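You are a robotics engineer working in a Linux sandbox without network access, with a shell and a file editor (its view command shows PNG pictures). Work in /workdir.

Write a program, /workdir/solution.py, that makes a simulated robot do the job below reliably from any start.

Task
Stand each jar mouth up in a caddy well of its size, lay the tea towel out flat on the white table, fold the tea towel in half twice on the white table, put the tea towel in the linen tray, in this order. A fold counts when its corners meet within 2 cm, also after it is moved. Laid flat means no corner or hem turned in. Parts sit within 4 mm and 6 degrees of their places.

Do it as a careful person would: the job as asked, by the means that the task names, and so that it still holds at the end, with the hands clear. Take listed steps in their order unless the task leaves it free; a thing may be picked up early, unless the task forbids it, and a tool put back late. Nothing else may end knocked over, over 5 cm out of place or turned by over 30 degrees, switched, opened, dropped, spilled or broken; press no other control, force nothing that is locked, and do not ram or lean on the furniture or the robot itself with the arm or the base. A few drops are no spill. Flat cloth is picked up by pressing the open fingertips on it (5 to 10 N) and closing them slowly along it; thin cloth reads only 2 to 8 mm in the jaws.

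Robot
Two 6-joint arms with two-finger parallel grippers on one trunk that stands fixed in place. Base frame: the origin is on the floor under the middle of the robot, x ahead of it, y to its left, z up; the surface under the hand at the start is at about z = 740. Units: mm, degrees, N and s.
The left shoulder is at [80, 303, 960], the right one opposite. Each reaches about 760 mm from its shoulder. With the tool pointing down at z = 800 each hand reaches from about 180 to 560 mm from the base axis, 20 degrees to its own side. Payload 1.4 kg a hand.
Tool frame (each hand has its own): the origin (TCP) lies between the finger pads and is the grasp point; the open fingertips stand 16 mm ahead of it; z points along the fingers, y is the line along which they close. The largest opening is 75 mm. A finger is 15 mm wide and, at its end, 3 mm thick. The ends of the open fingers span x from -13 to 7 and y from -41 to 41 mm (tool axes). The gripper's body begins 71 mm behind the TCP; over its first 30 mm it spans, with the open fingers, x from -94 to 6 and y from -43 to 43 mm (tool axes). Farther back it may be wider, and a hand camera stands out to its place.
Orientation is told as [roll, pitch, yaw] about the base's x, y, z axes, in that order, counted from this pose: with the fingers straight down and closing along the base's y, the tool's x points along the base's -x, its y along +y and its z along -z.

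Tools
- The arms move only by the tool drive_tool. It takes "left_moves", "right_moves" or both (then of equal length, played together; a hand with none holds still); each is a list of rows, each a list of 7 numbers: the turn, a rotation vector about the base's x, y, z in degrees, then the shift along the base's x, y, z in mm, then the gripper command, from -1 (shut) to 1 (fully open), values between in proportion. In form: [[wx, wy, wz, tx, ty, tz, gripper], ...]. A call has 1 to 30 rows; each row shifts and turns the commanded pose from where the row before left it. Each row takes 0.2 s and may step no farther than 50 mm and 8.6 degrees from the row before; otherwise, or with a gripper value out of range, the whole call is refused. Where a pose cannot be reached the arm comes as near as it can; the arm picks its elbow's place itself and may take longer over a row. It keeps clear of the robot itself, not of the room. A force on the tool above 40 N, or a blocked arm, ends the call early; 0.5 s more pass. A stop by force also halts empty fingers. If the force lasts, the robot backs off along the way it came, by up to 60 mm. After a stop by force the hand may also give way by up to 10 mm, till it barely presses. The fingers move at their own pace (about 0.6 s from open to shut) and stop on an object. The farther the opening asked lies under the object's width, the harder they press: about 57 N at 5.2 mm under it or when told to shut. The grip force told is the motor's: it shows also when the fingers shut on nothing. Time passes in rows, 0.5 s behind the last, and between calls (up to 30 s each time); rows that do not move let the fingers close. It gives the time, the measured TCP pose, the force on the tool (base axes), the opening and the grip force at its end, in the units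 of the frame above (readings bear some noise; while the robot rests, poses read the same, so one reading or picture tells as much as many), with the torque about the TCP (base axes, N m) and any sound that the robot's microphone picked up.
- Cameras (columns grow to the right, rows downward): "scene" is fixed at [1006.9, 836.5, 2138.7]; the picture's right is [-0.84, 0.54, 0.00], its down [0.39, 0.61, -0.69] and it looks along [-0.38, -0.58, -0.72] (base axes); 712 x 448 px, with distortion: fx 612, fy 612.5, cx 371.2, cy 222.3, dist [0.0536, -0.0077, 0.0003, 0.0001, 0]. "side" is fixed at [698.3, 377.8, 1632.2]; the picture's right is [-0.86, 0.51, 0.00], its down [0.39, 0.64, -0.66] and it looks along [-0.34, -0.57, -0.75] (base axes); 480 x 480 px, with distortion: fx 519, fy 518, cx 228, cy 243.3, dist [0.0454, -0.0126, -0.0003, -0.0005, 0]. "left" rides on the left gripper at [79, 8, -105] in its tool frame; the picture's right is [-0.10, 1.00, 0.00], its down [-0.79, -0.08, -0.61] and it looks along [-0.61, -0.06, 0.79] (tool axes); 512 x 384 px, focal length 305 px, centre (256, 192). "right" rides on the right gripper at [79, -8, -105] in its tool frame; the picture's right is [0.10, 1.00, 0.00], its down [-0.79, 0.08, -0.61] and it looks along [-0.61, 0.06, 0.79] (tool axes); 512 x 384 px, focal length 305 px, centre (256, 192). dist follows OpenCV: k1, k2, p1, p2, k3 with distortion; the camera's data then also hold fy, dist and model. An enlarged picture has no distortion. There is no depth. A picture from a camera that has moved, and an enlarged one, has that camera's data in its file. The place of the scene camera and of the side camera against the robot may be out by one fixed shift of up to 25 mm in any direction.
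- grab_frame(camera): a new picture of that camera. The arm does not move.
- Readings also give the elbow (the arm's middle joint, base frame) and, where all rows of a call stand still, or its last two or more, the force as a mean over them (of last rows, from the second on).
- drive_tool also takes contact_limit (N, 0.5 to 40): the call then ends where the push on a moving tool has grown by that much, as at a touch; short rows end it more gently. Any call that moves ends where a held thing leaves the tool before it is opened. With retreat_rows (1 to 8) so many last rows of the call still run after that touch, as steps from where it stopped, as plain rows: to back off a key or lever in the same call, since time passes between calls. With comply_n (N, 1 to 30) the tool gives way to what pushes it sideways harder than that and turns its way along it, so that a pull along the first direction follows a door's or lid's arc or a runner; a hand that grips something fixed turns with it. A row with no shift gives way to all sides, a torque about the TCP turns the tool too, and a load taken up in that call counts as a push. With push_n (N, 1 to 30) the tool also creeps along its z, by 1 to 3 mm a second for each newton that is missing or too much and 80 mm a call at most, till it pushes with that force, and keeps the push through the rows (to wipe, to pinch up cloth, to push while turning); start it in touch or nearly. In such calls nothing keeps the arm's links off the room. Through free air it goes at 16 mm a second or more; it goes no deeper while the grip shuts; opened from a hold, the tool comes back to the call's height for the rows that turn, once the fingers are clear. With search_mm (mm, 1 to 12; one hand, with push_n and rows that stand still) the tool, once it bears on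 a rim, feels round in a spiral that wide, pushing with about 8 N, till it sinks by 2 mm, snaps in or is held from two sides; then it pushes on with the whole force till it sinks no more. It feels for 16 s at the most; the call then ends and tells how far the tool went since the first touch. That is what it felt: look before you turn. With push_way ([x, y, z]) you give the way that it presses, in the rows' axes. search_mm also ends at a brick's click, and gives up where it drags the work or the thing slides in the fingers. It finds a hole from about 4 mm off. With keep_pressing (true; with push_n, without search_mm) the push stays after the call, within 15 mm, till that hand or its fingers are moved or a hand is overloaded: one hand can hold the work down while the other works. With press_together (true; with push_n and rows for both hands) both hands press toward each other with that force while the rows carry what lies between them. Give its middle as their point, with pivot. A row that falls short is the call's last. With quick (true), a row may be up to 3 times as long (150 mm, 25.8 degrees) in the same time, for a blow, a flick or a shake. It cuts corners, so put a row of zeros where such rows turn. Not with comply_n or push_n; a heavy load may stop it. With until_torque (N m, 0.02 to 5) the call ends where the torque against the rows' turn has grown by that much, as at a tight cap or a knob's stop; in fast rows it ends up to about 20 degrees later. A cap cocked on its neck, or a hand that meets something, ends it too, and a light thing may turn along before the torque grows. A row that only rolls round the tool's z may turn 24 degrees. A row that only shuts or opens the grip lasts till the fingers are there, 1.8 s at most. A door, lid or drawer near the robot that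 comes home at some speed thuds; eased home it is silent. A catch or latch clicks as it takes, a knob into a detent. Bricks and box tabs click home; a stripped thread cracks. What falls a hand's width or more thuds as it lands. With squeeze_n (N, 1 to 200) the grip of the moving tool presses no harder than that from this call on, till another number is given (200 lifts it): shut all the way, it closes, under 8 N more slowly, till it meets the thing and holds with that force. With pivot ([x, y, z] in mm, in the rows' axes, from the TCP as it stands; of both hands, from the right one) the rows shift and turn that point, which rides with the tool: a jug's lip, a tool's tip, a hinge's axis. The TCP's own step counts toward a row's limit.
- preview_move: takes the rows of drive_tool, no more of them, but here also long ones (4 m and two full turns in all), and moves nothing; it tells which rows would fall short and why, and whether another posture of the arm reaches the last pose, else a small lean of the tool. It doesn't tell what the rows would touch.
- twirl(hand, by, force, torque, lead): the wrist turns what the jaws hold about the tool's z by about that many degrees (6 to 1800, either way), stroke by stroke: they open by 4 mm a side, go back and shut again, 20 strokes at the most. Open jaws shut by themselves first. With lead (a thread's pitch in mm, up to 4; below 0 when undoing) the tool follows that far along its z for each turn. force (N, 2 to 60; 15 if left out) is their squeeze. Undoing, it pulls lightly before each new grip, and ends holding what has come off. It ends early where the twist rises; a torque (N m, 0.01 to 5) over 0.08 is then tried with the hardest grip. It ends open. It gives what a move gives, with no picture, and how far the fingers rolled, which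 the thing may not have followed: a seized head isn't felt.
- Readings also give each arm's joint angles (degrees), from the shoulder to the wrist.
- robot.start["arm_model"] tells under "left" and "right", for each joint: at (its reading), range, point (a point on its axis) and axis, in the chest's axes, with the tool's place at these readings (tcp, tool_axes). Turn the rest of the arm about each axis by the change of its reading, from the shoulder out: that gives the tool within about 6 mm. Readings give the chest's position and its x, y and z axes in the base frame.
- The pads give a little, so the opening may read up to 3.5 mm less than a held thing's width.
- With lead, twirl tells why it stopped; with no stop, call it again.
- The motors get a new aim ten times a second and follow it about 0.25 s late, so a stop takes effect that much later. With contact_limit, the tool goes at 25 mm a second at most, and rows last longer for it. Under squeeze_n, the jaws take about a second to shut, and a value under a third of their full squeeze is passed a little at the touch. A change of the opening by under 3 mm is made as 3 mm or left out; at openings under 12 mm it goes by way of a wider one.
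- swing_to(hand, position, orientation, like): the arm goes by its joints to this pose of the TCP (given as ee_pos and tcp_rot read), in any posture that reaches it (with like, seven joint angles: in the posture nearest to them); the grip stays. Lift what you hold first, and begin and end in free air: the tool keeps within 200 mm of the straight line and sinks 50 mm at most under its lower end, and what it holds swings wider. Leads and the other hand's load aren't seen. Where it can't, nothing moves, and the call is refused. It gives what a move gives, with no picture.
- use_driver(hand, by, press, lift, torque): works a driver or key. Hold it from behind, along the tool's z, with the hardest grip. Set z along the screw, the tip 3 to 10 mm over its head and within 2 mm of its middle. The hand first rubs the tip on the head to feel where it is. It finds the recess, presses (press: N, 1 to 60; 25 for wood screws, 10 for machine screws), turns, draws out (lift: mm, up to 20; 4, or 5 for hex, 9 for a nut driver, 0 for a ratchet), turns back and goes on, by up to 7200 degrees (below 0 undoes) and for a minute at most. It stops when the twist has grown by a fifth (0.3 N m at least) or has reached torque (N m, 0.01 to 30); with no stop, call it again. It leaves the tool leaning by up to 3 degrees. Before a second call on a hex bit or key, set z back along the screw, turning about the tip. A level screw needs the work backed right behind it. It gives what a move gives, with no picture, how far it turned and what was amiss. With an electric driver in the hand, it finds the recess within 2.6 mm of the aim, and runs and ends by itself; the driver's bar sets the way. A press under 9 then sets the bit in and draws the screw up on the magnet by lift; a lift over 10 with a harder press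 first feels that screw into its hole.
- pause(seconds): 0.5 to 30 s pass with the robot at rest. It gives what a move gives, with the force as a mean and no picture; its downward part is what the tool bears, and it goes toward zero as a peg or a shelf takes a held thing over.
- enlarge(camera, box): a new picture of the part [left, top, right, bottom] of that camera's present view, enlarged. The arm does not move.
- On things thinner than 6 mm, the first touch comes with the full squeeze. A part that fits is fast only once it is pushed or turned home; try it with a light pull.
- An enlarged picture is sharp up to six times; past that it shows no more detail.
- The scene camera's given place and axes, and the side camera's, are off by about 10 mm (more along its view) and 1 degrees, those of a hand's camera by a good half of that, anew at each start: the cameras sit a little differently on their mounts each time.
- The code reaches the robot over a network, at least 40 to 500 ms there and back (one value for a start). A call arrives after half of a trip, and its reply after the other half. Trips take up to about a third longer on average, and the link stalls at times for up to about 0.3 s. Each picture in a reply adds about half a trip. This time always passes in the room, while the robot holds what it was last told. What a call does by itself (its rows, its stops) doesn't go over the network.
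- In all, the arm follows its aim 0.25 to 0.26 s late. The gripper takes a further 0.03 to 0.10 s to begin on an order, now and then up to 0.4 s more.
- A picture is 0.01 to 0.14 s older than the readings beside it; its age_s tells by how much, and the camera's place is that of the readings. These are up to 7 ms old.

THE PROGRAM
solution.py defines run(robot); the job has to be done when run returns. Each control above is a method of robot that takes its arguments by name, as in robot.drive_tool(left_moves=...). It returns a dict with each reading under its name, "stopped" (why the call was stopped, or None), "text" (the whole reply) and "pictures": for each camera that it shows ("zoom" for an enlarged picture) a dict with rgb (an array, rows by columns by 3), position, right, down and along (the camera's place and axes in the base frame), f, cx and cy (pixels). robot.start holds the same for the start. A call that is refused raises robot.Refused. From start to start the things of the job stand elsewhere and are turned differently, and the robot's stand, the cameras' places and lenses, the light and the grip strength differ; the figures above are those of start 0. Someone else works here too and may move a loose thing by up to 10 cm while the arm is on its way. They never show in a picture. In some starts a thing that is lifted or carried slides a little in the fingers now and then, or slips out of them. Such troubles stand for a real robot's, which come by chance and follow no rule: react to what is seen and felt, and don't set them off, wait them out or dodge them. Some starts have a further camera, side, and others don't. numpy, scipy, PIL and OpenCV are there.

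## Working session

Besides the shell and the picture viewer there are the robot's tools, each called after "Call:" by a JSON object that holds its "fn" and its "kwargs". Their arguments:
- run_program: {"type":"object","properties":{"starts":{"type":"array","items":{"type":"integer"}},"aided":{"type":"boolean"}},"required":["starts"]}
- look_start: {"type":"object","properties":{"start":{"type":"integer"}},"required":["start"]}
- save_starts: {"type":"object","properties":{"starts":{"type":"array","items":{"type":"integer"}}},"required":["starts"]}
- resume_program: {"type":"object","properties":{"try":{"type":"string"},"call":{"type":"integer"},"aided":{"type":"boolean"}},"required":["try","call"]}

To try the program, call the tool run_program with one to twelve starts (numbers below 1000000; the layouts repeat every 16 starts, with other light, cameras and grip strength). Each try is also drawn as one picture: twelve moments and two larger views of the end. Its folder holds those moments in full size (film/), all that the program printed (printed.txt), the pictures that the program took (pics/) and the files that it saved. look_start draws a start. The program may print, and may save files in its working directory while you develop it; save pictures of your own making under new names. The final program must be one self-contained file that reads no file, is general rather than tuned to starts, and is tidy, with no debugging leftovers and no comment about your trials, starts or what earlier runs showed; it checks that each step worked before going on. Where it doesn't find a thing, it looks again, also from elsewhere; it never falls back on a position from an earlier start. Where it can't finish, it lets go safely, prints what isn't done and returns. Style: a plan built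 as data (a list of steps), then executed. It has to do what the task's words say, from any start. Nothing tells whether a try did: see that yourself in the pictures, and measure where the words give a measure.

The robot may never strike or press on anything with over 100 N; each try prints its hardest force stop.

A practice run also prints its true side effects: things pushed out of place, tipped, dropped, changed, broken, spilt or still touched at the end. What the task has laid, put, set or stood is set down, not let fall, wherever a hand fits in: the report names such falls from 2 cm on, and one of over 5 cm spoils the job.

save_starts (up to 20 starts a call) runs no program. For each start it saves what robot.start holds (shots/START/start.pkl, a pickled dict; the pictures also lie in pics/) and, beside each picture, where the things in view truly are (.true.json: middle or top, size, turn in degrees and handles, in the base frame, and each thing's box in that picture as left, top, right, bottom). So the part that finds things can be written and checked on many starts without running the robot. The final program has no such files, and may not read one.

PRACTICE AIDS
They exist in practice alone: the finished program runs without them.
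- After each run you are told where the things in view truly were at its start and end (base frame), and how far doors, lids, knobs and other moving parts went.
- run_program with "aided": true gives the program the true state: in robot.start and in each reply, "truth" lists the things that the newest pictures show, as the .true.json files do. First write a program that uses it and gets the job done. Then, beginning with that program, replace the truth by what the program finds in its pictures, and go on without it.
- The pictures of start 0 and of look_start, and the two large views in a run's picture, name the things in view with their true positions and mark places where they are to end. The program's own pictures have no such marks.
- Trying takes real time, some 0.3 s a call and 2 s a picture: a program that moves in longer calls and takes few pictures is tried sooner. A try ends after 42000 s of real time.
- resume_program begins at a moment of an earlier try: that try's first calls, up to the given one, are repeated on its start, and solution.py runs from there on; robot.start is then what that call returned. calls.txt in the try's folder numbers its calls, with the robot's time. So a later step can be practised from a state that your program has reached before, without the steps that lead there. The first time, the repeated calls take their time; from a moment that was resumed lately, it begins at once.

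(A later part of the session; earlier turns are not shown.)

```bash
cd /workdir; sed -i 's/shortfall += top - TABLE_Z - TOWEL_WIDTH - 5/shortfall += top - TABLE_Z - TOWEL_WIDTH/' src/72*; python3 build.py x_smoke.py; cat > dev/t102.py <<'E'
import sys,pickle,time; sys.path.insert(0,'/workdir/dev'); import sol; from sol import *
for p in ['80/t687','82/t880','83/t243','83/t467','85/t292','85/t450','87/t320']:
    try: st,known=pickle.load(open('/workdir/runs/094_start'+p+'.pk','rb'))
    except FileNotFoundError: print(p,'none'); continue
    t=time.time(); ob=Oblong(st.lite.corners,np.array([[1.,1,0]])); o=sorted(halvings(st,ob)); h=best_haul(st,o)
    print(p,'middle',ob.middle[:2].round(),'facing',round(bearing(ob.axes[:,0])/DEG),[round(x.cost,1) for x in o[:8]],h and show_haul(h),round(time.time()-t))
    if h:
        for a in h.arms: print('     ',a.name,'z axis at pinch, top, release',[a.forward(h.paths[a][k])[1][:,2].round(2).tolist() for k in (6,30,-13)],'y',a.forward(h.paths[a][6])[1][:,1].round(2))
E
python3 dev/t102.py
```

```text
3575 lines
80/t687 middle [ 456. -269.] facing 51 [np.float64(20.9), np.float64(24.4), np.float64(24.8), np.float64(26.4), np.float64(27.8), np.float64(28.5), np.float64(29.4), np.float64(34.1)] None 5
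82/t880 middle [438.  15.] facing -6 [np.float64(18.4), np.float64(18.8), np.float64(19.4), np.float64(19.4), np.float64(19.6), np.float64(20.0), np.float64(20.2), np.float64(20.5)] None 38
83/t243 middle [443.  35.] facing 1 [np.float64(21.6), np.float64(21.9), np.float64(22.5), np.float64(22.9), np.float64(23.6), np.float64(23.7), np.float64(23.8), np.float64(24.1)] None 28
83/t467 none
85/t292 middle [472. -54.] facing -9 [np.float64(16.9), np.float64(17.0), np.float64(18.1), np.float64(18.1), np.float64(18.6), np.float64(18.9), np.float64(18.9), np.float64(19.1)] None 15
85/t450 middle [471. -47.] facing -9 [np.float64(16.7), np.float64(16.8), np.float64(17.8), np.float64(17.8), np.float64(18.4), np.float64(18.6), np.float64(18.8), np.float64(18.8)] None 23
87/t320 middle [470.   2.] facing 11 [np.float64(16.4), np.float64(16.8), np.float64(16.8), np.float64(17.1), np.float64(17.2), np.float64(17.7), np.float64(17.8), np.float64(18.4)] None 23
```

```bash
cd /workdir; python3 dev/pick.py 4 094 85:317,475 83:269 80:709; grep -A14 "'t269'" runs/094_start83/out.txt | cut -c1-200;  grep -A10 "'t475'" runs/094_start85/out.txt | cut -c1-200
```

```text
[269 573s r1086 c71] see_towel ('t269', 'area 0.98 seen 1.00 rag 13', 'sides', array([396., 303., 385., 304.]), 'true', [382, 382, 311, 308, 486, 497], array([ 1.,  1.,  1., 14.]), 'err', array([ 5., 
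[272 585s r1095 c71] single_layer f8.2 at [ 702. -159.] top [5. 1.] true c1[3, 9]
[274 588s r1098 c71] single_layer f2.8 at [ 313. -120.] top [-1.  1.] true c0[0, -1]
[280 614s r1117 c72] single_layer f2.3 at [717. 151.] top [-1. -1.] true c2[1, -1]
[287 635s r1133 c72] single_layer f1.5 at [331. 197.] top [-0.  2.] true c3[8, 6]
[287 635s r1133 c72] align TROUBLE the corners of the folded tea towel do not meet
[287 635s r1133 c72] STEP FAILED the corners of the folded tea towel do not meet
[291 646s r1141 c72] STEP lay the tea towel out flat
[291 646s r1151 c82] HAUL Spreading CORNER c7.0 gap94 turn3 l [341 160]>[289 152] r [326 -84]>[ 289 -117]
[297 665s r1168 c83] sight ('left', array([8.9, 6.9]), 'true corners', [[8.0, 4.0], [318.0, 17.0]])
[298 665s r1168 c83] sight ('right', array([-2.,  2.]), 'true corners', [[1.0, -2.0], [4.0, 309.0]])
[304 681s r1237 c83] pinch ([[-1, -21, 13], [-3, 26, 6]], [('l', 2.0, 10), ('r', 2.7, 18)], [[318, -88, 14], [674, -163, 1], [713, 146, 1], [353, 158, 35]], [364, 362, 249, 311, 460, 455])
[306 688s r1271 c84] stretch ('span 251', 'top 395', 'planned 270', [('l', 2.0, 10), ('r', 2.7, 18)])
[307 695s r1305 c84] carry ([[2, -4, 4], [-1, 4, 0]], [('l', 2.0, 10), ('r', 2.7, 17)], [[287, -111, 37], [562, -181, 1], [616, 125, 1], [308, 137, 51]], [287, 312, 249, 311, 407, 410])
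[309 700s r1313 c84] done [[250, -134, 1], [562, -181, 1], [616, 125, 1], [267, 167, 8]] [315, 351, 302, 311, 448, 457]  
[475 1181s r2431 c163] see_towel ('t475', 'area 0.97 seen 1.00 rag 17', 'sides', array([296., 387., 309., 387.]), 'true', [382, 380, 308, 301, 501, 474], array([ 6.,  1.,  9., 10.]), 'err', array([1.,
[478 1192s r2439 c163] single_layer f2.2 at [ 300. -274.] top [-1.  0.] true c2[6, 1]
[480 1195s r2442 c163] single_layer f2.1 at [ 679. -216.] top [-0. -2.] true c3[1, -3]
[483 1203s r2448 c164] single_layer f8.1 at [277.  27.] top [ 7. -8.] true c1[-1, -4]
[485 1207s r2451 c164] single_layer f4.1 at [646.  94.] top [ 5. -2.] true c0[-4, 2]
[485 1207s r2452 c164] align TROUBLE the corners of the folded tea towel do not meet
[485 1207s r2452 c164] STEP FAILED the corners of the folded tea towel do not meet
[488 1214s r2457 c164] STEP lay the tea towel out flat
[488 1214s r2465 c172] HAUL Spreading CORNER c5.1 gap161 turn-7 r [ 663 -183]>[ 654 -130] l [632  57]>[654 139]
[494 1235s r2483 c174] sight ('right', array([-1.9, -5. ]), 'true corners', [[2.0, -1.0], [309.0, -18.0]])
[495 1235s r2484 c174] sight ('left', array([-1.,  1.]), 'true corners', [[-8.0, 3.0], [7.0, 311.0]])
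```

View /workdir/view/a.png

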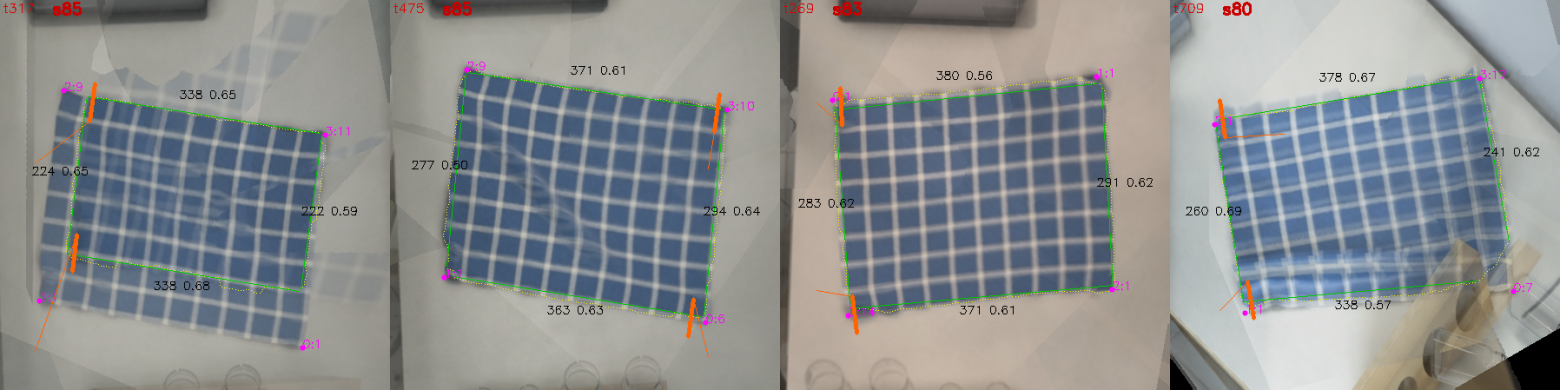

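```bash
cd /workdir; for s in 82 85 87 90; do grep -B8 -A12 "STEP FAILED the corners" runs/094_start$s/out.txt | grep -A4 "HAUL Spreading TOP" | cut -c1-210 | sed "s/^/$s/"; done; grep -h -B3 "HAUL Spreading TOP" runs/094_start8[257]/out.txt | grep see_towel | cut -c1-80
```

```text
82[420 982s r1636 c75] HAUL Spreading TOP_LAYER c4.5 gap81 turn-0 r [ 523 -107]>[ 667 -162] l [521 134]>[667 185]
82[433 1022s r1758 c76] resync 
82[434 1023s r1763 c76] resync 
82[434 1023s r1763 c76] send TROUBLE something slipped from the fingers
82[442 1043s r1886 c76] pinch ([[-3, 4, 7], [-4, -15, 4]], [('r', 2.2, 10), ('l', 3.1, 6)], [[373, -157, 10], [359, -159, 1], [357, 157, 1], [374, 144, 18]], [17, 27, 301, 316, 314, 304])
82--
82[690 1737s r3458 c151] HAUL Spreading TOP_LAYER c4.6 gap67 turn-2 r [540 -93]>[ 667 -162] l [533 140]>[667 185]
82[700 1769s r3538 c152] resync 
82[701 1770s r3548 c152] resync 
82[701 1770s r3548 c152] send TROUBLE something slipped from the fingers
82[705 1781s r3599 c152] resync 
85[659 1621s r3210 c208] HAUL Spreading TOP_LAYER c5.6 gap85 turn-3 r [ 558 -120]>[ 653 -189] l [544 123]>[653 158]
85[670 1656s r3295 c209] resync 
85[671 1657s r3298 c209] resync 
85[671 1657s r3298 c209] send TROUBLE something slipped from the fingers
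85[677 1666s r3330 c210] resync 
85--
85[867 2161s r4599 c284] HAUL Spreading TOP_LAYER c13.9 gap25 turn4 r [584 -63]>[ 653 -189] l [591  59]>[653 158]
85[879 2196s r4700 c285] pinch ([[3, 3, 8], [0, -11, 11]], [('r', 2.0, 56), ('l', 2.0, 56)], [[304, -96, 4], [334, -95, 12], [594, -71, 2], [601, -86, 1]], [31, 17, 297, 261, 291, 267])
85[881 2204s r4748 c286] stretch ('span 126', 'top 400', 'planned 348', [('r', 2.0, 56), ('l', 2.0, 56)])
85[883 2213s r4792 c286] carry ([[-1, 3, 1], [-3, -3, 2]], [('r', 2.0, 56), ('l', 1.9, 56)], [[303, 17, 1], [373, -115, 12], [663, -84, 18], [462, 80, 1]], [150, 260, 171, 291, 373, 215])
85[885 2218s r4800 c286] done [[303, 17, 1], [373, -115, 12], [675, -100, 5], [462, 80, 1]] [150, 279, 171, 302, 390, 215]  
87[470 1294s r2445 c123] HAUL Spreading TOP_LAYER c4.6 gap72 turn4 r [ 530 -122]>[ 667 -167] l [545 109]>[667 180]
87[490 1363s r2741 c124] pinch ([[-1, 2, 7], [5, -9, 11]], [('r', 2.4, 8), ('l', 2.7, 12)], [[394, -156, 1], [348, -131, 11], [390, 177, 1], [392, 161, 4]], [54, 16, 317, 312, 333, 296])
87[493 1373s r2790 c125] stretch ('span 235', 'top 395', 'planned 348', [('r', 2.4, 8), ('l', 2.7, 11)])
87[496 1384s r2842 c125] carry ([[2, 6, 2], [3, -6, 4]], [('r', 2.4, 8), ('l', 2.7, 11)], [[536, -152, 1], [502, -109, 12], [586, 164, 1], [514, 160, 1]], [56, 72, 313, 286, 320, 270])
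87[498 1387s r2853 c125] resync 
90[583 1425s r3446 c163] HAUL Spreading TOP_LAYER c4.6 gap80 turn-2 r [ 568 -114]>[ 672 -167] l [558 129]>[672 180]
90[595 1461s r3564 c164] resync 
90[596 1462s r3570 c164] resync 
90[596 1462s r3570 c164] send TROUBLE something slipped from the fingers
90[596 1462s r3570 c164] pinch TROUBLE something slipped from the fingers
[180 349s r396 c17] see_towel ('t180', 'area 0.19 seen 1.00 rag 28', 'sides', ar
[481 1154s r2267 c89] see_towel ('t481', 'area 0.40 seen 1.00 rag 65', 'sides', 
[815 2078s r4719 c183] see_towel ('t815', 'area 0.39 seen 1.00 rag 33', 'sides',
[173 299s r366 c17] see_towel ('t173', 'area 0.18 seen 1.00 rag 58', 'sides', ar
[533 1489s r3146 c136] see_towel ('t533', 'area 0.33 seen 1.00 rag 123', 'sides'
```

```bash
cd /workdir; python3 - <<'E'
import re,glob,numpy as np
R=[]
for d in sorted(glob.glob('runs/094_*')):
    for l in open(d+'/out.txt'):
        m=re.search(r'single_layer f([\d.]+) .*true c\d\[(-?\d+), (-?\d+)\]',l)
        if m: R.append([float(x) for x in m.groups()])
R=np.array(R); print(len(R))
for a,b in zip([0,3,5,6,7,8,9,10,11,12,14,18],[3,5,6,7,8,9,10,11,12,14,18,99]):
    x=R[(R[:,0]>=a)&(R[:,0]<b)]; s=x[:,1:].min(1); n=np.hypot(*x[:,1:].T)
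    print(a,b,len(x),'tucked %.2f'%(s>=11).mean(),'far %.2f'%(n>20).mean(), x[:12,1:].astype(int).tolist() if 7<=a<12 else '')
E
grep -h "see_corner TROUBLE\|corner of the tea towel is not" runs/094_*/out.txt | wc -l; grep -n "single_layer\|see_corner\|ledges" dev/kit3.py | cut -c1-220
```

```text
217
0 3 82 tucked 0.00 far 0.00 
3 5 50 tucked 0.02 far 0.02 
5 6 23 tucked 0.00 far 0.00 
6 7 18 tucked 0.00 far 0.06 
7 8 13 tucked 0.00 far 0.23 [[7, -2], [1, 5], [3, 3], [2, 4], [2, -3], [-6, 30], [22, 2], [4, -1], [1, -2], [2, 1], [2, 3], [10, 20]]
8 9 18 tucked 0.06 far 0.17 [[11, 3], [3, 0], [2, 2], [19, 8], [3, 9], [4, 14], [6, 13], [3, 8], [22, 5], [8, -2], [0, 10], [-1, -4]]
9 10 5 tucked 0.20 far 0.20 [[2, 0], [9, 9], [5, 14], [26, 11], [2, 1]]
10 11 2 tucked 0.00 far 0.00 [[1, 0], [8, -3]]
11 12 1 tucked 0.00 far 0.00 [[0, 5]]
12 14 2 tucked 0.50 far 0.50 
14 18 0 tucked nan far nan 
18 99 3 tucked 0.33 far 0.67 
0
100:    trace('single_layer',lambda r,K:drawn(K,r[0],'f%.1f'%r[1]),Corner)
101:    gen=Corner.ledges; Corner.ledges=lambda K:list(gen(K))
102:    trace('ledges',lambda r,K:drawn(K,r[0].top,'%.0f@%d %.0f@%d n%.0f'%(r[0].width,r[0].place,r[1].width,r[1].place,K.notch)),Corner)<stdin>:10: RuntimeWarning: Mean of empty slice.
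numpy/_core/_methods.py:144: RuntimeWarning: invalid value encountered in scalar divide
  ret = ret.dtype.type(ret / rcount)
```

```bash
cd /workdir; cp -r src dev/old/src_0550; cat > /tmp/e.py <<'E'
import sys; sys.path.insert(0,'/workdir/dev'); from ed import *
sub('20_rig.py',("        self.robot = robot\n","        self.robot, self.time = robot, 0.0\n"),
 ("""        if "left_ee_pos" in reply:
""","""        if "left_ee_pos" in reply:
            self.time = reply["time"]
"""))
between('70_towel_see.py','    def top_layer(self):','    def ledges(self):','''    @cached_property
    def top_layer(self):
        """The corner of the uppermost layer, which is taken to lie less than a check inside that of the outline."""
        inner, _ = replace(self.patch.shifted(np.array([14, 14])), spot=(44, 44)).fitted(self.view, 20)
        start = inner.shifted(-CHECK * np.floor((self.patch.own(inner.corner) + 9) / CHECK))
        return replace(start, spot=self.patch.spot).fitted(self.view, 6)[0]

''')
sub('70_towel_see.py',("top, places = self.top_layer(), np","top, places = self.top_layer, np"))
between('70_towel_see.py','def see_corner(station, patch):','@lru_cache','''def close_views(station, point):
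    """Enlarged views of a point, one by one: from the nearer hand, from the other one and from the fixed cameras."""
    for arm in sorted(station.arms, key=lambda arm: norm(point - arm.base)):
        station.park(station.rig.other(arm))
        yield from station.overlook([arm], surroundings(point, 45), enlarged=True)
    station.park(showing=point[None])
    yield from station.watch(surroundings(point, 75))


def see_corner(station, patch):
    for view in close_views(station, patch.corner + 25 * patch.hems.sum(axis=0)):
        if patch.tint(view)[1].mean() > 0.9:
            return Corner(station.room, view, patch)
    raise Trouble("a corner of the tea towel is not in sight")


''')
sub('70_towel_see.py',("found.append((patch, np.inf))","found.append((patch, 28.0))"))
sub('74_towel_steps.py',("TRUE_CORNER, ALIGNED, NOTCHED = 7.5, 9.5, 20.0","TRUE_CORNER, ALIGNED, WIDEST_LEDGE, NOTCHED = 9.5, 9.5, 18.0, 20.0\nPATIENCE, TIME_LIMIT = 4400.0, 5800.0"),
("""    def fits(self, towel, slack=0):
        return ((towel.sides + slack > self.least) & (towel.sides - slack < self.most)).all() and towel.raggedness - slack < self.raggedness
""","""    def excess(self, towel):
        \"\"\"By how much an outline exceeds these limits.\"\"\"
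        return max((self.least - towel.sides).max(), (towel.sides - self.most).max(), towel.raggedness - self.raggedness)
"""),("(125, 165), (177, 215), 24)","(125, 165), (168, 206), 24)"))
between('74_towel_steps.py','class TowelWork:','    def haul(self, choices):','''class TowelWork:
    """The steps with the towel. After each haul it is looked at anew; its `ways` are kept as an Oblong wants them."""

    def __init__(self, station):
        self.station, self.held, self.ways = station, np.zeros((0, 3)), np.zeros((1, 3))
        self.top_corners, self.offset, self.faults = [], 0.0, {}

    @cached_property
    def towel(self):
        return see_towel(self.station, self.station.room.towel)

    @property
    def oblong(self):
        return Oblong(self.towel.corners, self.ways)

    @property
    def leeway(self):
        """How far a corner may be out beyond what is asked. It grows when there is little time left to begin anew."""
        return np.interp(self.station.rig.time / PATIENCE, (0.4, 0.75, 1), (0, 10, 40))

    def will_do(self, fault, excess):
        """Whether a corner that is out by this much is put up with; if it is out at all, the fault is noted."""
        self.faults[fault] = excess > 0
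        return excess < self.leeway

    def has_shape(self, shape, slack=18):
        return len(self.ways) == shape.creases + 1 and shape.excess(self.towel) < slack + self.leeway / 2

    def corners(self):
        """The corners that can be pinched as they lie, and the places at which the towel is best taken up."""
        found = single_corners(self.station, self.towel) if self.has_shape(FLAT, 12) else []
        places = [corner.corner for corner, flaw in found if flaw >= TRUE_CORNER] + [corner.corner for corner in self.top_corners]
        return [corner for corner, flaw in found if flaw < TRUE_CORNER] + self.top_corners, np.reshape(places, (-1, 3))

    def lies_flat(self):
        if not self.has_shape(FLAT, 0):
            return False
        corners, flaws = zip(*single_corners(self.station, self.towel))
        self.ways = unit(sum(corner.pale / (2 + flaw) for corner, flaw in zip(corners, flaws)))[None]
        return self.will_do("it did not lie quite flat", 2 * max(max(flaws) - TRUE_CORNER, FLAT.excess(self.towel)))

''')
sub('74_towel_steps.py',("""        station, towel = self.station, self.towel
        haul = next(""","""        station, towel = self.station, self.towel
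        if station.rig.time > TIME_LIMIT:
            raise Trouble("the time is up")
        haul = next("""),("        del self.towel\n        if not haul:","        del self.towel\n        self.top_corners = []\n        if not haul:"))
between('74_towel_steps.py','    def align(self, shape):','    def stow(self):','''    def align(self, shape):
        """Nudges the top layer of the folded towel till it covers those under it, as long as that helps."""
        station, totals = self.station, []
        while self.has_shape(shape):
            corners = [see_corner(station, patch) for patch in self.oblong.loose_corners(station.room.floor(self.oblong.middle))]
            self.top_corners, ledges = [corner.top_layer for corner in corners], [ledge for corner in corners for ledge in corner.ledges()]
            widest, notch = max(ledges, key=lambda ledge: ledge.width), max(corner.notch for corner in corners)
            totals.append(sum(ledge.width for ledge in ledges))
            options, is_helping = nudges(station, widest, 2 ** shape.creases), totals[-1] < min(totals[:-2], default=np.inf) - 3
            if widest.width > ALIGNED and notch < NOTCHED and is_helping and best_haul(station, options):
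                self.haul([options])
            elif self.will_do("its corners may be over 2 cm apart", max(widest.width - WIDEST_LEDGE, notch - NOTCHED, 2 * shape.excess(self.towel))):
                self.offset = np.clip(sum(ledge.width * ledge.top.hems[0] for ledge in ledges) @ self.oblong.axes[:, 1], -12, 12)
                return
            else:
                break
        raise Trouble("the corners of the folded tea towel do not meet")

    def spread(self):
        """A towel that lies in a heap with a straight outline is taken by its top layer every other time."""
        self.ways, is_peeling = self.ways[:1], False
        while not self.lies_flat():
            true_corners, wanted = self.corners()
            is_peeling = not is_peeling and self.towel.area < 0.62 * TOWEL_AREA and self.towel.raggedness < 30
            self.haul(spreads(self.station, self.towel, TOP_LAYER_PINCH if is_peeling else CORNER_PINCH, true_corners, self.held, wanted))

    def halve(self):
        for attempt in range(5):
            if self.has_shape(FLAT, 2):
                self.fold(halvings, halving_cost, attempt)
        self.align(HALVED)

    def quarter(self):
        for attempt in range(6):
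            if self.has_shape(HALVED) and not self.fold(doublings, partial(doubling_cost, self.offset), attempt):
                self.align(HALVED)
        self.align(QUARTERED)

''')
sub('74_towel_steps.py',("if not self.is_folded(QUARTERED, slack=18):","if not self.has_shape(QUARTERED):"),
("""        raise Trouble("the tea towel does not lie within the tray")
""","""        raise Trouble("the tea towel does not lie within the tray")

    def confirm(self):
        if any(self.faults.values()):
            raise Trouble(", and ".join(fault for fault, is_there in self.faults.items() if is_there))
"""))
sub('80_plan.py',("towel.spread, tries=2)","towel.spread, tries=8)"),("towel.halve, tries=4,","towel.halve, tries=20,"),("towel.quarter, tries=3,","towel.quarter, tries=20,"),
("towel.stow, tries=3, back=3),","towel.stow, tries=20, back=3),\n        Step(\"have the tea towel as neat as is asked\", towel.confirm),"),
("            if not step.tries:","            if not step.tries or station.rig.time > TIME_LIMIT:"))
E
python3 /tmp/e.py; grep -n "is_folded\|\.fits(\|allowed_flaw\|top_layer" src/* dev/kit*.py dev/x_full.py dev/x_smoke.py | cut -c1-170; cat dev/x_smoke.py | head -40; cat dev/fake.py | head -60
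```

```text
src/70_towel_see.py:182:    def top_layer(self):
src/70_towel_see.py:190:        top, places = self.top_layer, np.arange(0, 52, 4)
src/74_towel_steps.py:457:            self.top_corners, ledges = [corner.top_layer for corner in corners], [ledge for corner in corners for ledge in corner.ledges()]
dev/x_smoke.py:5:    say(FLAT.fits(w.towel),w.lies_flat(),w.ways); say(single_corners(st,w.towel)); w.haul(spreads(st,w.towel,CORNER_PINCH,[c for c,f in single_corners(st
dev/x_smoke.py:12:    w.ways=w.ways[:2]; w.is_folded=lambda *a,**k:True
exec(open('/workdir/dev/x_full.py').read())
def experiment(robot):
    st=take_over(robot,'/workdir/runs/026_start1/t325.pk'); robot.known['tea towel']=pickle.load(open('/workdir/runs/026_start1/t325.pk','rb'))[1]['tea towel']; instrument(robot,st)
    w=TowelWork(st); st.room.towel=np.array([[450.,0]])+square_steps(150,50)[:,:2]
    say(FLAT.fits(w.towel),w.lies_flat(),w.ways); say(single_corners(st,w.towel)); w.haul(spreads(st,w.towel,CORNER_PINCH,[c for c,f in single_corners(st,w.towel)],w.held,w.corners()[1])); say(w.held); w.haul(spreads(st,w.towel,CORNER_PINCH,[],w.held,w.corners()[1])); say(w.held); w.haul([tip_spreads(st,w.towel,np.array(w.towel.tips()[:2]))])
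    w.ways=np.array([[.7,.7,0]]); w.fold(halvings,halving_cost,0); say(w.ways)
    w.towel.corners=at_height([[400,-100],[400+310,-100],[710,90],[400,90]],740.)-[90,0,0]; w.ways=np.array([[.7,.7,0],[0,-1,0]]); w.fold(doublings,partial(doubling_cost,5),0); say(w.ways)
    w.towel.corners=at_height([[400,-100],[555,-100],[555,90],[400,90]],740.); w.ways=np.array([[.7,.7,0],[0,-1,0],[1,0,0]]); w.haul_in_place(towings,towing_cost,0); say(w.ways)
    w.towel.corners=at_height([[300,-100],[490,-100],[490,55],[300,55]],740.); w.ways=np.array([[.7,.7,0],[-1,0,0],[0,-1,0]]); w.haul_in_place(towings,towing_cost,0); say(w.ways)
    c=w.oblong.loose_corners(740.); say(c)
    w.haul([nudges(st,Ledge(c[0],20.,12),4)])
    w.ways=w.ways[:2]; w.is_folded=lambda *a,**k:True
    with suppress(Trouble): w.align(HALVED)
    say(w.offset)
"""Smoke test: a kinematic stand-in robot that draws only the caddy."""
import sys,os,runpy,pickle,numpy as np,cv2
sys.path.insert(0,'/workdir/dev'); import sol,truth,t14
from scipy.spatial.transform import Rotation
class R:
    class Refused(Exception): pass
    def __init__(s,n):
        s.start=pickle.load(open(f'/workdir/shots/{n}/start.pkl','rb')); s.start['truth']=truth.things(n); s.r={k:v for k,v in s.start.items() if k!='pictures'}
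        s.arms={h:sol.Arm(h,s.r) for h in('left','right')}; s.pose={h:a.forward(a.read) for h,a in s.arms.items()}
        if len(sys.argv)>2: s.pose={a.name:a.forward(a.aim) for a in pickle.load(open('/workdir/'+sys.argv[2],'rb'))[0].arms}
        s.room=t14.fake_station(n).room; s.r['text']=''
        c=s.start['truth'][0]; s.cad=sol.Landmark.caddy([*c['centre'][:2],np.radians(c['yaw']+90)])
    def drive_tool(s,**k):
        for h in s.arms:
            p,R_=s.pose[h]
            for row in k.get(h+'_moves',[]):
                assert np.linalg.norm(row[:3])<=8.6 and np.linalg.norm(row[3:6])<=50,row
                p=p+row[3:6]; R_=sol.from_rotvec(np.radians(row[:3]))@R_; s.r[h+'_width']=(row[6]+1)*37.5; s.r['time']+=.2
            s.r[h+'_width']=max(s.r[h+'_width'],3.2)
            for j in s.room.jars:
                if abs(s.r[h+'_width']-(2*j.kind.radius-14))<.1: s.r[h+'_width']=2*j.kind.radius-1
            s.pose[h]=p,R_; s.r[h+'_ee_pos']=p; s.r[h+'_tcp_rot']=Rotation.from_matrix(R_@np.diag([-1,1,-1])).as_euler('xyz',degrees=True)
        return dict(s.r)
    def enlarge(s,camera,box=None):
        P=dict(s.start['pictures'][camera]); H,W=P['rgb'].shape[:2]; P.pop('dist',0)
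        if camera in s.arms:
            p,R_=s.pose[camera]; a,b=sol.CAMERA_MOUNT[camera]; P['position']=p+R_@a; P['right'],P['down'],P['along']=(R_@b).T
        if box:
            z=min(W/(box[2]-box[0]),H/(box[3]-box[1])); P['f']*=z; P['cx']=W/2+(P['cx']-(box[0]+box[2])/2)*z; P['cy']=H/2+(P['cy']-(box[1]+box[3])/2)*z
        im=np.full((H,W,3),120,np.uint8)
        def poly(X,c):
            d=(X-P['position'])@np.array([P['right'],P['down'],P['along']]).T
            if d[:,2].min()>10: cv2.fillPoly(im,[((d[:,:2]/d[:,2:]*P['f']+[P['cx']-.5,P['cy']-.5])*16).astype(np.int32)],c,cv2.LINE_AA,4)
        def line(X,c,w):
            d=(X-P['position'])@np.array([P['right'],P['down'],P['along']]).T
            if d[:,2].min()>10: cv2.polylines(im,[((d[:,:2]/d[:,2:]*P['f']+[P['cx']-.5,P['cy']-.5])*16).astype(np.int32)],True,c,max(1,int(w*P['f']/d[:,2].mean())),cv2.LINE_AA,4)
        for u in np.linspace(-465,465,7)[:-1]:
            for v in np.linspace(-290,290,5)[:-1]: poly(s.room.table.to_room(np.array([[u,v,740],[u+155,v,740],[u+155,v+145,740],[u,v+145,740]])),(210,210,210))
        line(s.room.tray.corners-[0,0,10],(60,60,60),12)
        TW=sol.Landmark([*(s.room.table.middle[:2]-[80,-60]),1.6],np.array([150.,190]),741,[]); poly(TW.corners,(80,105,140))
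        for u in np.arange(-150,170,48):
            line(TW.to_room(np.array([[u*.8,-190,741],[u*.8,190,741.]])),(200,200,200),6); line(TW.to_room(np.array([[-150,u,741],[150,u,741.]])),(200,200,200),6)
        poly(s.cad.corners,(210,160,90))
        for j in s.room.jars:
            for z,r in j.kind.rings: line(j.foot+sol.at_height(r*sol.heading(np.arange(0,6.28,.2)),z),(90,90,90),.7)
        for X in s.cad.outlines[0].points.reshape(4,-1,3): poly(s.cad.to_room(X),(90,70,40))
        P['rgb']=im; return {'pictures':{('zoom' if box else camera):P},'stopped':None}
    grab_frame=enlarge
    def swing_to(s,**k): return dict(s.r)
    pause=swing_to
os.makedirs('/tmp/fake_start'+sys.argv[1],exist_ok=True); os.chdir('/tmp/fake_start'+sys.argv[1])
G=runpy.run_path('/workdir/solution.py'); G['FRICTION_LAG'][:]=1e-6; G['FRICTION_PER_LOAD'][:]=0; G['SAG_PER_LOAD'][:]=0; G['GEAR_PLAY'][:]=0; g=G['run'].__globals__; mj=g['measure_jar']; g['measure_jar']=lambda v,k,f,a,*sp:(mj(v,k,f,a,*sp) and f,a,.5); mc=g['measure_caddy']; g['measure_caddy']=lambda *a:(mc(*a)[0],.5); g['Towel'].has_moved=lambda *a:False; G['run'](R(int(sys.argv[1])))
```

```bash
cd /workdir; sed -i 's/FLAT.fits(w.towel)/FLAT.excess(w.towel)/; s/w.is_folded=/w.has_shape=/' dev/x_smoke.py; cat > dev/x_full.py <<'E'
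TIME_CAP=6000; PATIENCE,TIME_LIMIT=2600.,2500.
class Enough(Exception): pass
def instrument(robot,st):
    if robot.truth: trace_jars(robot,st)
    watch_work(st,'folds')
    old=TowelWork.haul
    def haul(self,choices):
        if time.time()-SPY.t0>TIME_CAP: raise Enough()
        return old(self,choices)
    TowelWork.haul=haul
    trace('better_places',lambda r,*a:[(round(c),m[:2].round(),round(bearing(ax[:,0])/DEG)) for c,m,ax in r] or ...)
    trace('has_moved',lambda r,*a:r or ...,Towel)
    trace('align',lambda r,w,*a:round(w.offset),TowelWork)
    trace('will_do',lambda r,w,f,e:(r,f[:9],round(e),round(w.leeway)),TowelWork)
    trace('clamp',lambda r,h,*n:state(st),Haul)
    trace('refitted',lambda r,h,p,l:round(r.track[TOP+1,2]-p.track[TOP+1,2]),Spreading)
def experiment(robot):
    plain=make_plan
    def traced_plan(st):
        instrument(robot,st); plan=plain(st)
        for k,step in enumerate(plan):
            def action(f=step.action,step=step,k=k):
                say('STEP',step.aim)
                try: f()
                except Trouble as e: say('STEP FAILED',e); raise
                except Enough: raise
                except Exception: print(traceback.format_exc()); raise
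                say('STEP DONE',step.aim,*(state(st) if k>1 else ())); save(st,'step%d'%k)
            step.action=action
        return plan
    globals()['make_plan']=traced_plan
    try: real_run(robot)
    except Enough: say('ENOUGH')
E
python3 build.py x_smoke.py; timeout 550 python3 dev/fake.py 1 runs/026_start1/t325.pk; tail -60 /tmp/fake_start1/out.txt | cut -c1-170
```

```text
3595 lines
       [ 1.  ,  0.04,  0.  ]]), pale=array([-1.02,  1.01,  0.  ]), spot=(28, 28), half=26), np.float64(5.604109288747263))]
[54 176s r10 c11] HAUL Spreading CORNER c4.3 gap55 turn-1 r [590 -24]>[ 680 -179] l [587 135]>[680 168]
[100 518s r12 c12] pinch ([[-120, -29, 374], [-33, -146, 330]], [('r', 3.2, 0), ('l', 3.2, 0)], [[498, -9, 5], [476, -156, 15], [518, -58, 59], [550, 125, 1]], [149, 194,
[108 591s r12 c12] refitted -84
[108 591s r12 c12] refitted -86
[108 591s r12 c13] stretch ('span 320', 'top 396', 'planned 348', [('r', 3.2, 0), ('l', 3.2, 0)])
[113 645s r12 c13] carry ([[-372, -127, -29], [-190, 29, 140]], [('r', 3.2, 0), ('l', 3.2, 0)], [[498, -9, 5], [476, -156, 15], [518, -58, 59], [550, 125, 1]], [149, 194,
[117 671s r12 c13] done [[498, -9, 5], [476, -156, 15], [518, -58, 59], [550, 125, 1]] [149, 194, 144, 116, 76, 291]  
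[117 671s r12 c13] [[ 680.7  -179.73  740.  ]
 [ 680.7   168.27  740.  ]]
[125 686s r13 c14] SAVED t125 after call 125
[125 686s r13 c14] see_towel ('t125', 'area 0.37 seen 1.00 rag 49', 'sides', array([104., 317., 156., 351.]), 'true', [149, 194, 144, 116, 76, 291], array([ 5., 15., 59.,
[125 686s r19 c20] HAUL Spreading CORNER c13.1 gap90 turn88 r [319 -52]>[ 680 -179] l [575 -44]>[680 168]
[180 1221s r20 c21] pinch ([[-86, -91, 399], [-110, -83, 301]], [('r', 3.2, 0), ('l', 3.2, 0)], [[498, -9, 5], [476, -156, 15], [518, -58, 59], [550, 125, 1]], [149, 194,
[188 1298s r20 c21] refitted 5
[188 1298s r20 c21] refitted -5
[188 1298s r21 c21] stretch ('span 276', 'top 400', 'planned 348', [('r', 3.2, 0), ('l', 3.2, 0)])
[192 1342s r21 c21] carry ([[-368, -135, -20], [-217, 47, 133]], [('r', 3.2, 0), ('l', 3.2, 0)], [[498, -9, 5], [476, -156, 15], [518, -58, 59], [550, 125, 1]], [149, 194
[196 1368s r21 c21] done [[498, -9, 5], [476, -156, 15], [518, -58, 59], [550, 125, 1]] [149, 194, 144, 116, 76, 291]  
[196 1368s r21 c21] [[ 680.7  -179.73  740.  ]
 [ 680.7   168.27  740.  ]]
[203 1380s r22 c23] SAVED t203 after call 203
[203 1380s r22 c23] see_towel ('t203', 'area 0.57 seen 1.00 rag 10', 'sides', array([226., 308., 226., 294.]), 'true', [149, 194, 144, 116, 76, 291], array([ 5., 15., 59.
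[203 1380s r29 c29] HAUL Spreading TOP_LAYER c2.3 gap128 turn-57 r [560 -20]>[ 621 -182] l [304 144]>[621 250]
[248 1777s r29 c30] pinch ([[-120, -28, 373], [38, -159, 414]], [('r', 3.2, 0), ('l', 3.2, 0)], [[498, -9, 5], [476, -156, 15], [518, -58, 59], [550, 125, 1]], [149, 194,
[255 1854s r29 c30] refitted -1
[255 1854s r29 c30] refitted -13
[255 1854s r30 c31] stretch ('span 315', 'top 323', 'planned 433', [('r', 3.2, 0), ('l', 3.2, 0)])
[260 1909s r30 c31] carry ([[-382, -169, 30], [-181, 24, 120]], [('r', 3.2, 0), ('l', 3.2, 0)], [[498, -9, 5], [476, -156, 15], [518, -58, 59], [550, 125, 1]], [149, 194,
[264 1939s r30 c31] done [[498, -9, 5], [476, -156, 15], [518, -58, 59], [550, 125, 1]] [149, 194, 144, 116, 76, 291]  
[271 1952s r32 c32] SAVED t271 after call 271
[271 1952s r32 c32] see_towel ('t271', 'area 0.77 seen 1.00 rag 10', 'sides', array([256., 369., 259., 358.]), 'true', [149, 194, 144, 116, 76, 291], array([ 5., 15., 59.
[271 1952s r40 c41] HAUL Haul MIDDLE c1.5 gap39 turn-3 r [468 -69]>[ 559 -128] l [456 151]>[559 116]
[280 1977s r41 c41] sight ('right', array([10., -5.]), 'true corners', [[146.0, 27.0], [164.0, 77.0]])
[281 1977s r41 c41] sight ('left', array([11., 13.]), 'true corners', [[105.0, 50.0], [164.0, 180.0]])
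[339 2570s r41 c42] pinch ([[-100, -17, 272], [-100, -74, 292]], [('r', 3.2, 0), ('l', 3.2, 0)], [[498, -9, 5], [476, -156, 15], [518, -58, 59], [550, 125, 1]], [149, 194
[348 2656s r41 c42] carry ([[-38, 15, 173], [-131, 21, 124]], [('r', 3.2, 0), ('l', 3.2, 0)], [[498, -9, 5], [476, -156, 15], [518, -58, 59], [550, 125, 1]], [149, 194, 1
[355 2706s r41 c42] done [[498, -9, 5], [476, -156, 15], [518, -58, 59], [550, 125, 1]] [149, 194, 144, 116, 76, 291]  
[355 2706s r41 c42] [[0.74 0.66 0.  ]
 [1.   0.   0.  ]]
[362 2718s r42 c43] SAVED t362 after call 362
[362 2718s r42 c43] see_towel ('t362', 'area 0.46 seen 1.00 rag 130', 'sides', array([219., 377., 219., 377.]), 'true', [149, 194, 144, 116, 76, 291], array([ 5., 15., 59
Traceback (most recent call last):
  File "/workdir/solution.py", line 3433, in run
    try: experiment(SPY)
         ~~~~~~~~~~^^^^^
  File "/workdir/solution.py", line 3587, in experiment
    w.towel.corners=at_height([[400,-100],[400+310,-100],[710,90],[400,90]],740.)-[90,0,0]; w.ways=np.array([[.7,.7,0],[0,-1,0]]); w.fold(doublings,partial(doubling_cost,
                                                                                                                                   ~~~~~~^^^^^^^^^^^^^^^^^^^^^^^^^^^^^^^^^
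  File "/workdir/solution.py", line 3297, in fold
    haul = self.haul_in_place(ways, cost_of, patience)
  File "/workdir/solution.py", line 3294, in haul_in_place
    return self.haul(choice() for choice in (partial(slide, 1), partial(slide, 0.5), partial(ways, station, oblong)))
           ~~~~~~~~~^^^^^^^^^^^^^^^^^^^^^^^^^^^^^^^^^^^^^^^^^^^^^^^^^^^^^^^^^^^^^^^^^^^^^^^^^^^^^^^^^^^^^^^^^^^^^^^^^
  File "<string>", line 9, in haul
  File "/workdir/solution.py", line 3270, in haul
    raise Trouble("the time is up")
sol.Trouble: the time is up

[362 2718s r45 c45] END maxrss 273
```

```bash
cd /workdir; sed -i '1a TIME_LIMIT=1e9' dev/x_smoke.py; python3 build.py x_smoke.py; timeout 550 python3 dev/fake.py 1 runs/026_start1/t325.pk; grep -v "pinch\|carry\|done\|SAVED" /tmp/fake_start1/out.txt | tail -32 | cut -c1-170
```

```text
3596 lines
[355 2706s r40 c41] [[0.74 0.66 0.  ]
 [1.   0.   0.  ]]
[362 2718s r41 c42] see_towel ('t362', 'area 0.46 seen 1.00 rag 130', 'sides', array([219., 377., 219., 377.]), 'true', [149, 194, 144, 116, 76, 291], array([ 5., 15., 59
[362 2718s r48 c48] HAUL Doubling HOOK c19.2 gap51 turn-1 l [468  62]>[581  85] r [455 -58]>[563 -56]
[366 2731s r48 c49] sight ('left', array([0., 0.]), 'true corners', [[190.0, 99.0], [242.0, -35.0]])
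[366 2731s r48 c49] HAUL Hooking HOOK c8.5 gap21 turn-57 l [377 142]>[468  62] r [322  38]>[322  48]
[369 2747s r49 c49] haul TROUBLE the right arm has no clear way
[369 2747s r49 c49] haul TROUBLE the right arm has no clear way
[371 2747s r49 c49] [[ 0.7  0.7  0. ]
 [ 0.  -1.   0. ]]
[379 2763s r50 c51] see_towel ('t379', 'area 0.78 seen 1.00 rag 14', 'sides', array([253., 363., 259., 371.]), 'true', [149, 194, 144, 116, 76, 291], array([ 5., 15., 59.
[379 2763s r51 c51] better_places [(40, array([426., -87.]), -80), (6, array([425., -27.]), -80)]
[379 2763s r51 c52] HAUL Slide WIDE_TOUCH c2.7 gap999 turn-100 l [477  -5]>[424 -26]
[417 2945s r52 c53] [[ 0.57 -0.81  0.  ]
 [-0.98  0.17  0.  ]
 [-0.17 -0.98  0.  ]]
[425 2960s r53 c54] see_towel ('t425', 'area 0.14 seen 1.00 rag 9', 'sides', array([ 88., 201.,  89., 188.]), 'true', [149, 194, 144, 116, 76, 291], array([ 5., 15., 59.,
[425 2960s r54 c54] HAUL Towing SCOOP c5.2 gap999 turn0 r [395 -66]>[ 448 -408]
[461 3120s r54 c55] clamp ([('r', 3.2, 0)], '')
[461 3120s r54 c55] clamp ([[498, -9, 5], [476, -156, 15], [518, -58, 59], [550, 125, 1]], [149, 194, 144, 116, 76, 291])
[471 3153s r54 c55] [[ 0.7  0.7  0. ]
 [-1.   0.   0. ]
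 [ 0.  -1.   0. ]]
[492 3214s r57 c58] see_towel ('t492', 'area 0.45 seen 1.00 rag 30', 'sides', array([275., 206., 276., 186.]), 'true', [149, 194, 144, 116, 76, 291], array([ 5., 15., 59.
[492 3214s r57 c58] [Patch(corner=array([553.63, 159.86, 748.  ]), hems=array([[ 0.02, -1.  ,  0.  ],
       [-1.  , -0.02, -0.  ]]), pale=array([0.68, 0.72, 0.  ]), spot=(26, 26), half=48)]
[492 3214s r57 c58] HAUL Nudge NUDGE c2.2 gap999 turn0 l [541 151]>[541 151]
[498 3228s r58 c59] sight ('left', array([ -3., -11.]), 'true corners', [[35.0, 4.0], [167.0, 60.0]])
[568 3507s r61 c62] see_towel TROUBLE the tea towel is not in sight
[568 3507s r61 c62] align TROUBLE the tea towel is not in sight
[568 3507s r61 c62] 0.0
[568 3507s r61 c62] END maxrss 356
```

```bash
cd /workdir; python3 build.py x_full.py
```

```text
3614 lines
```

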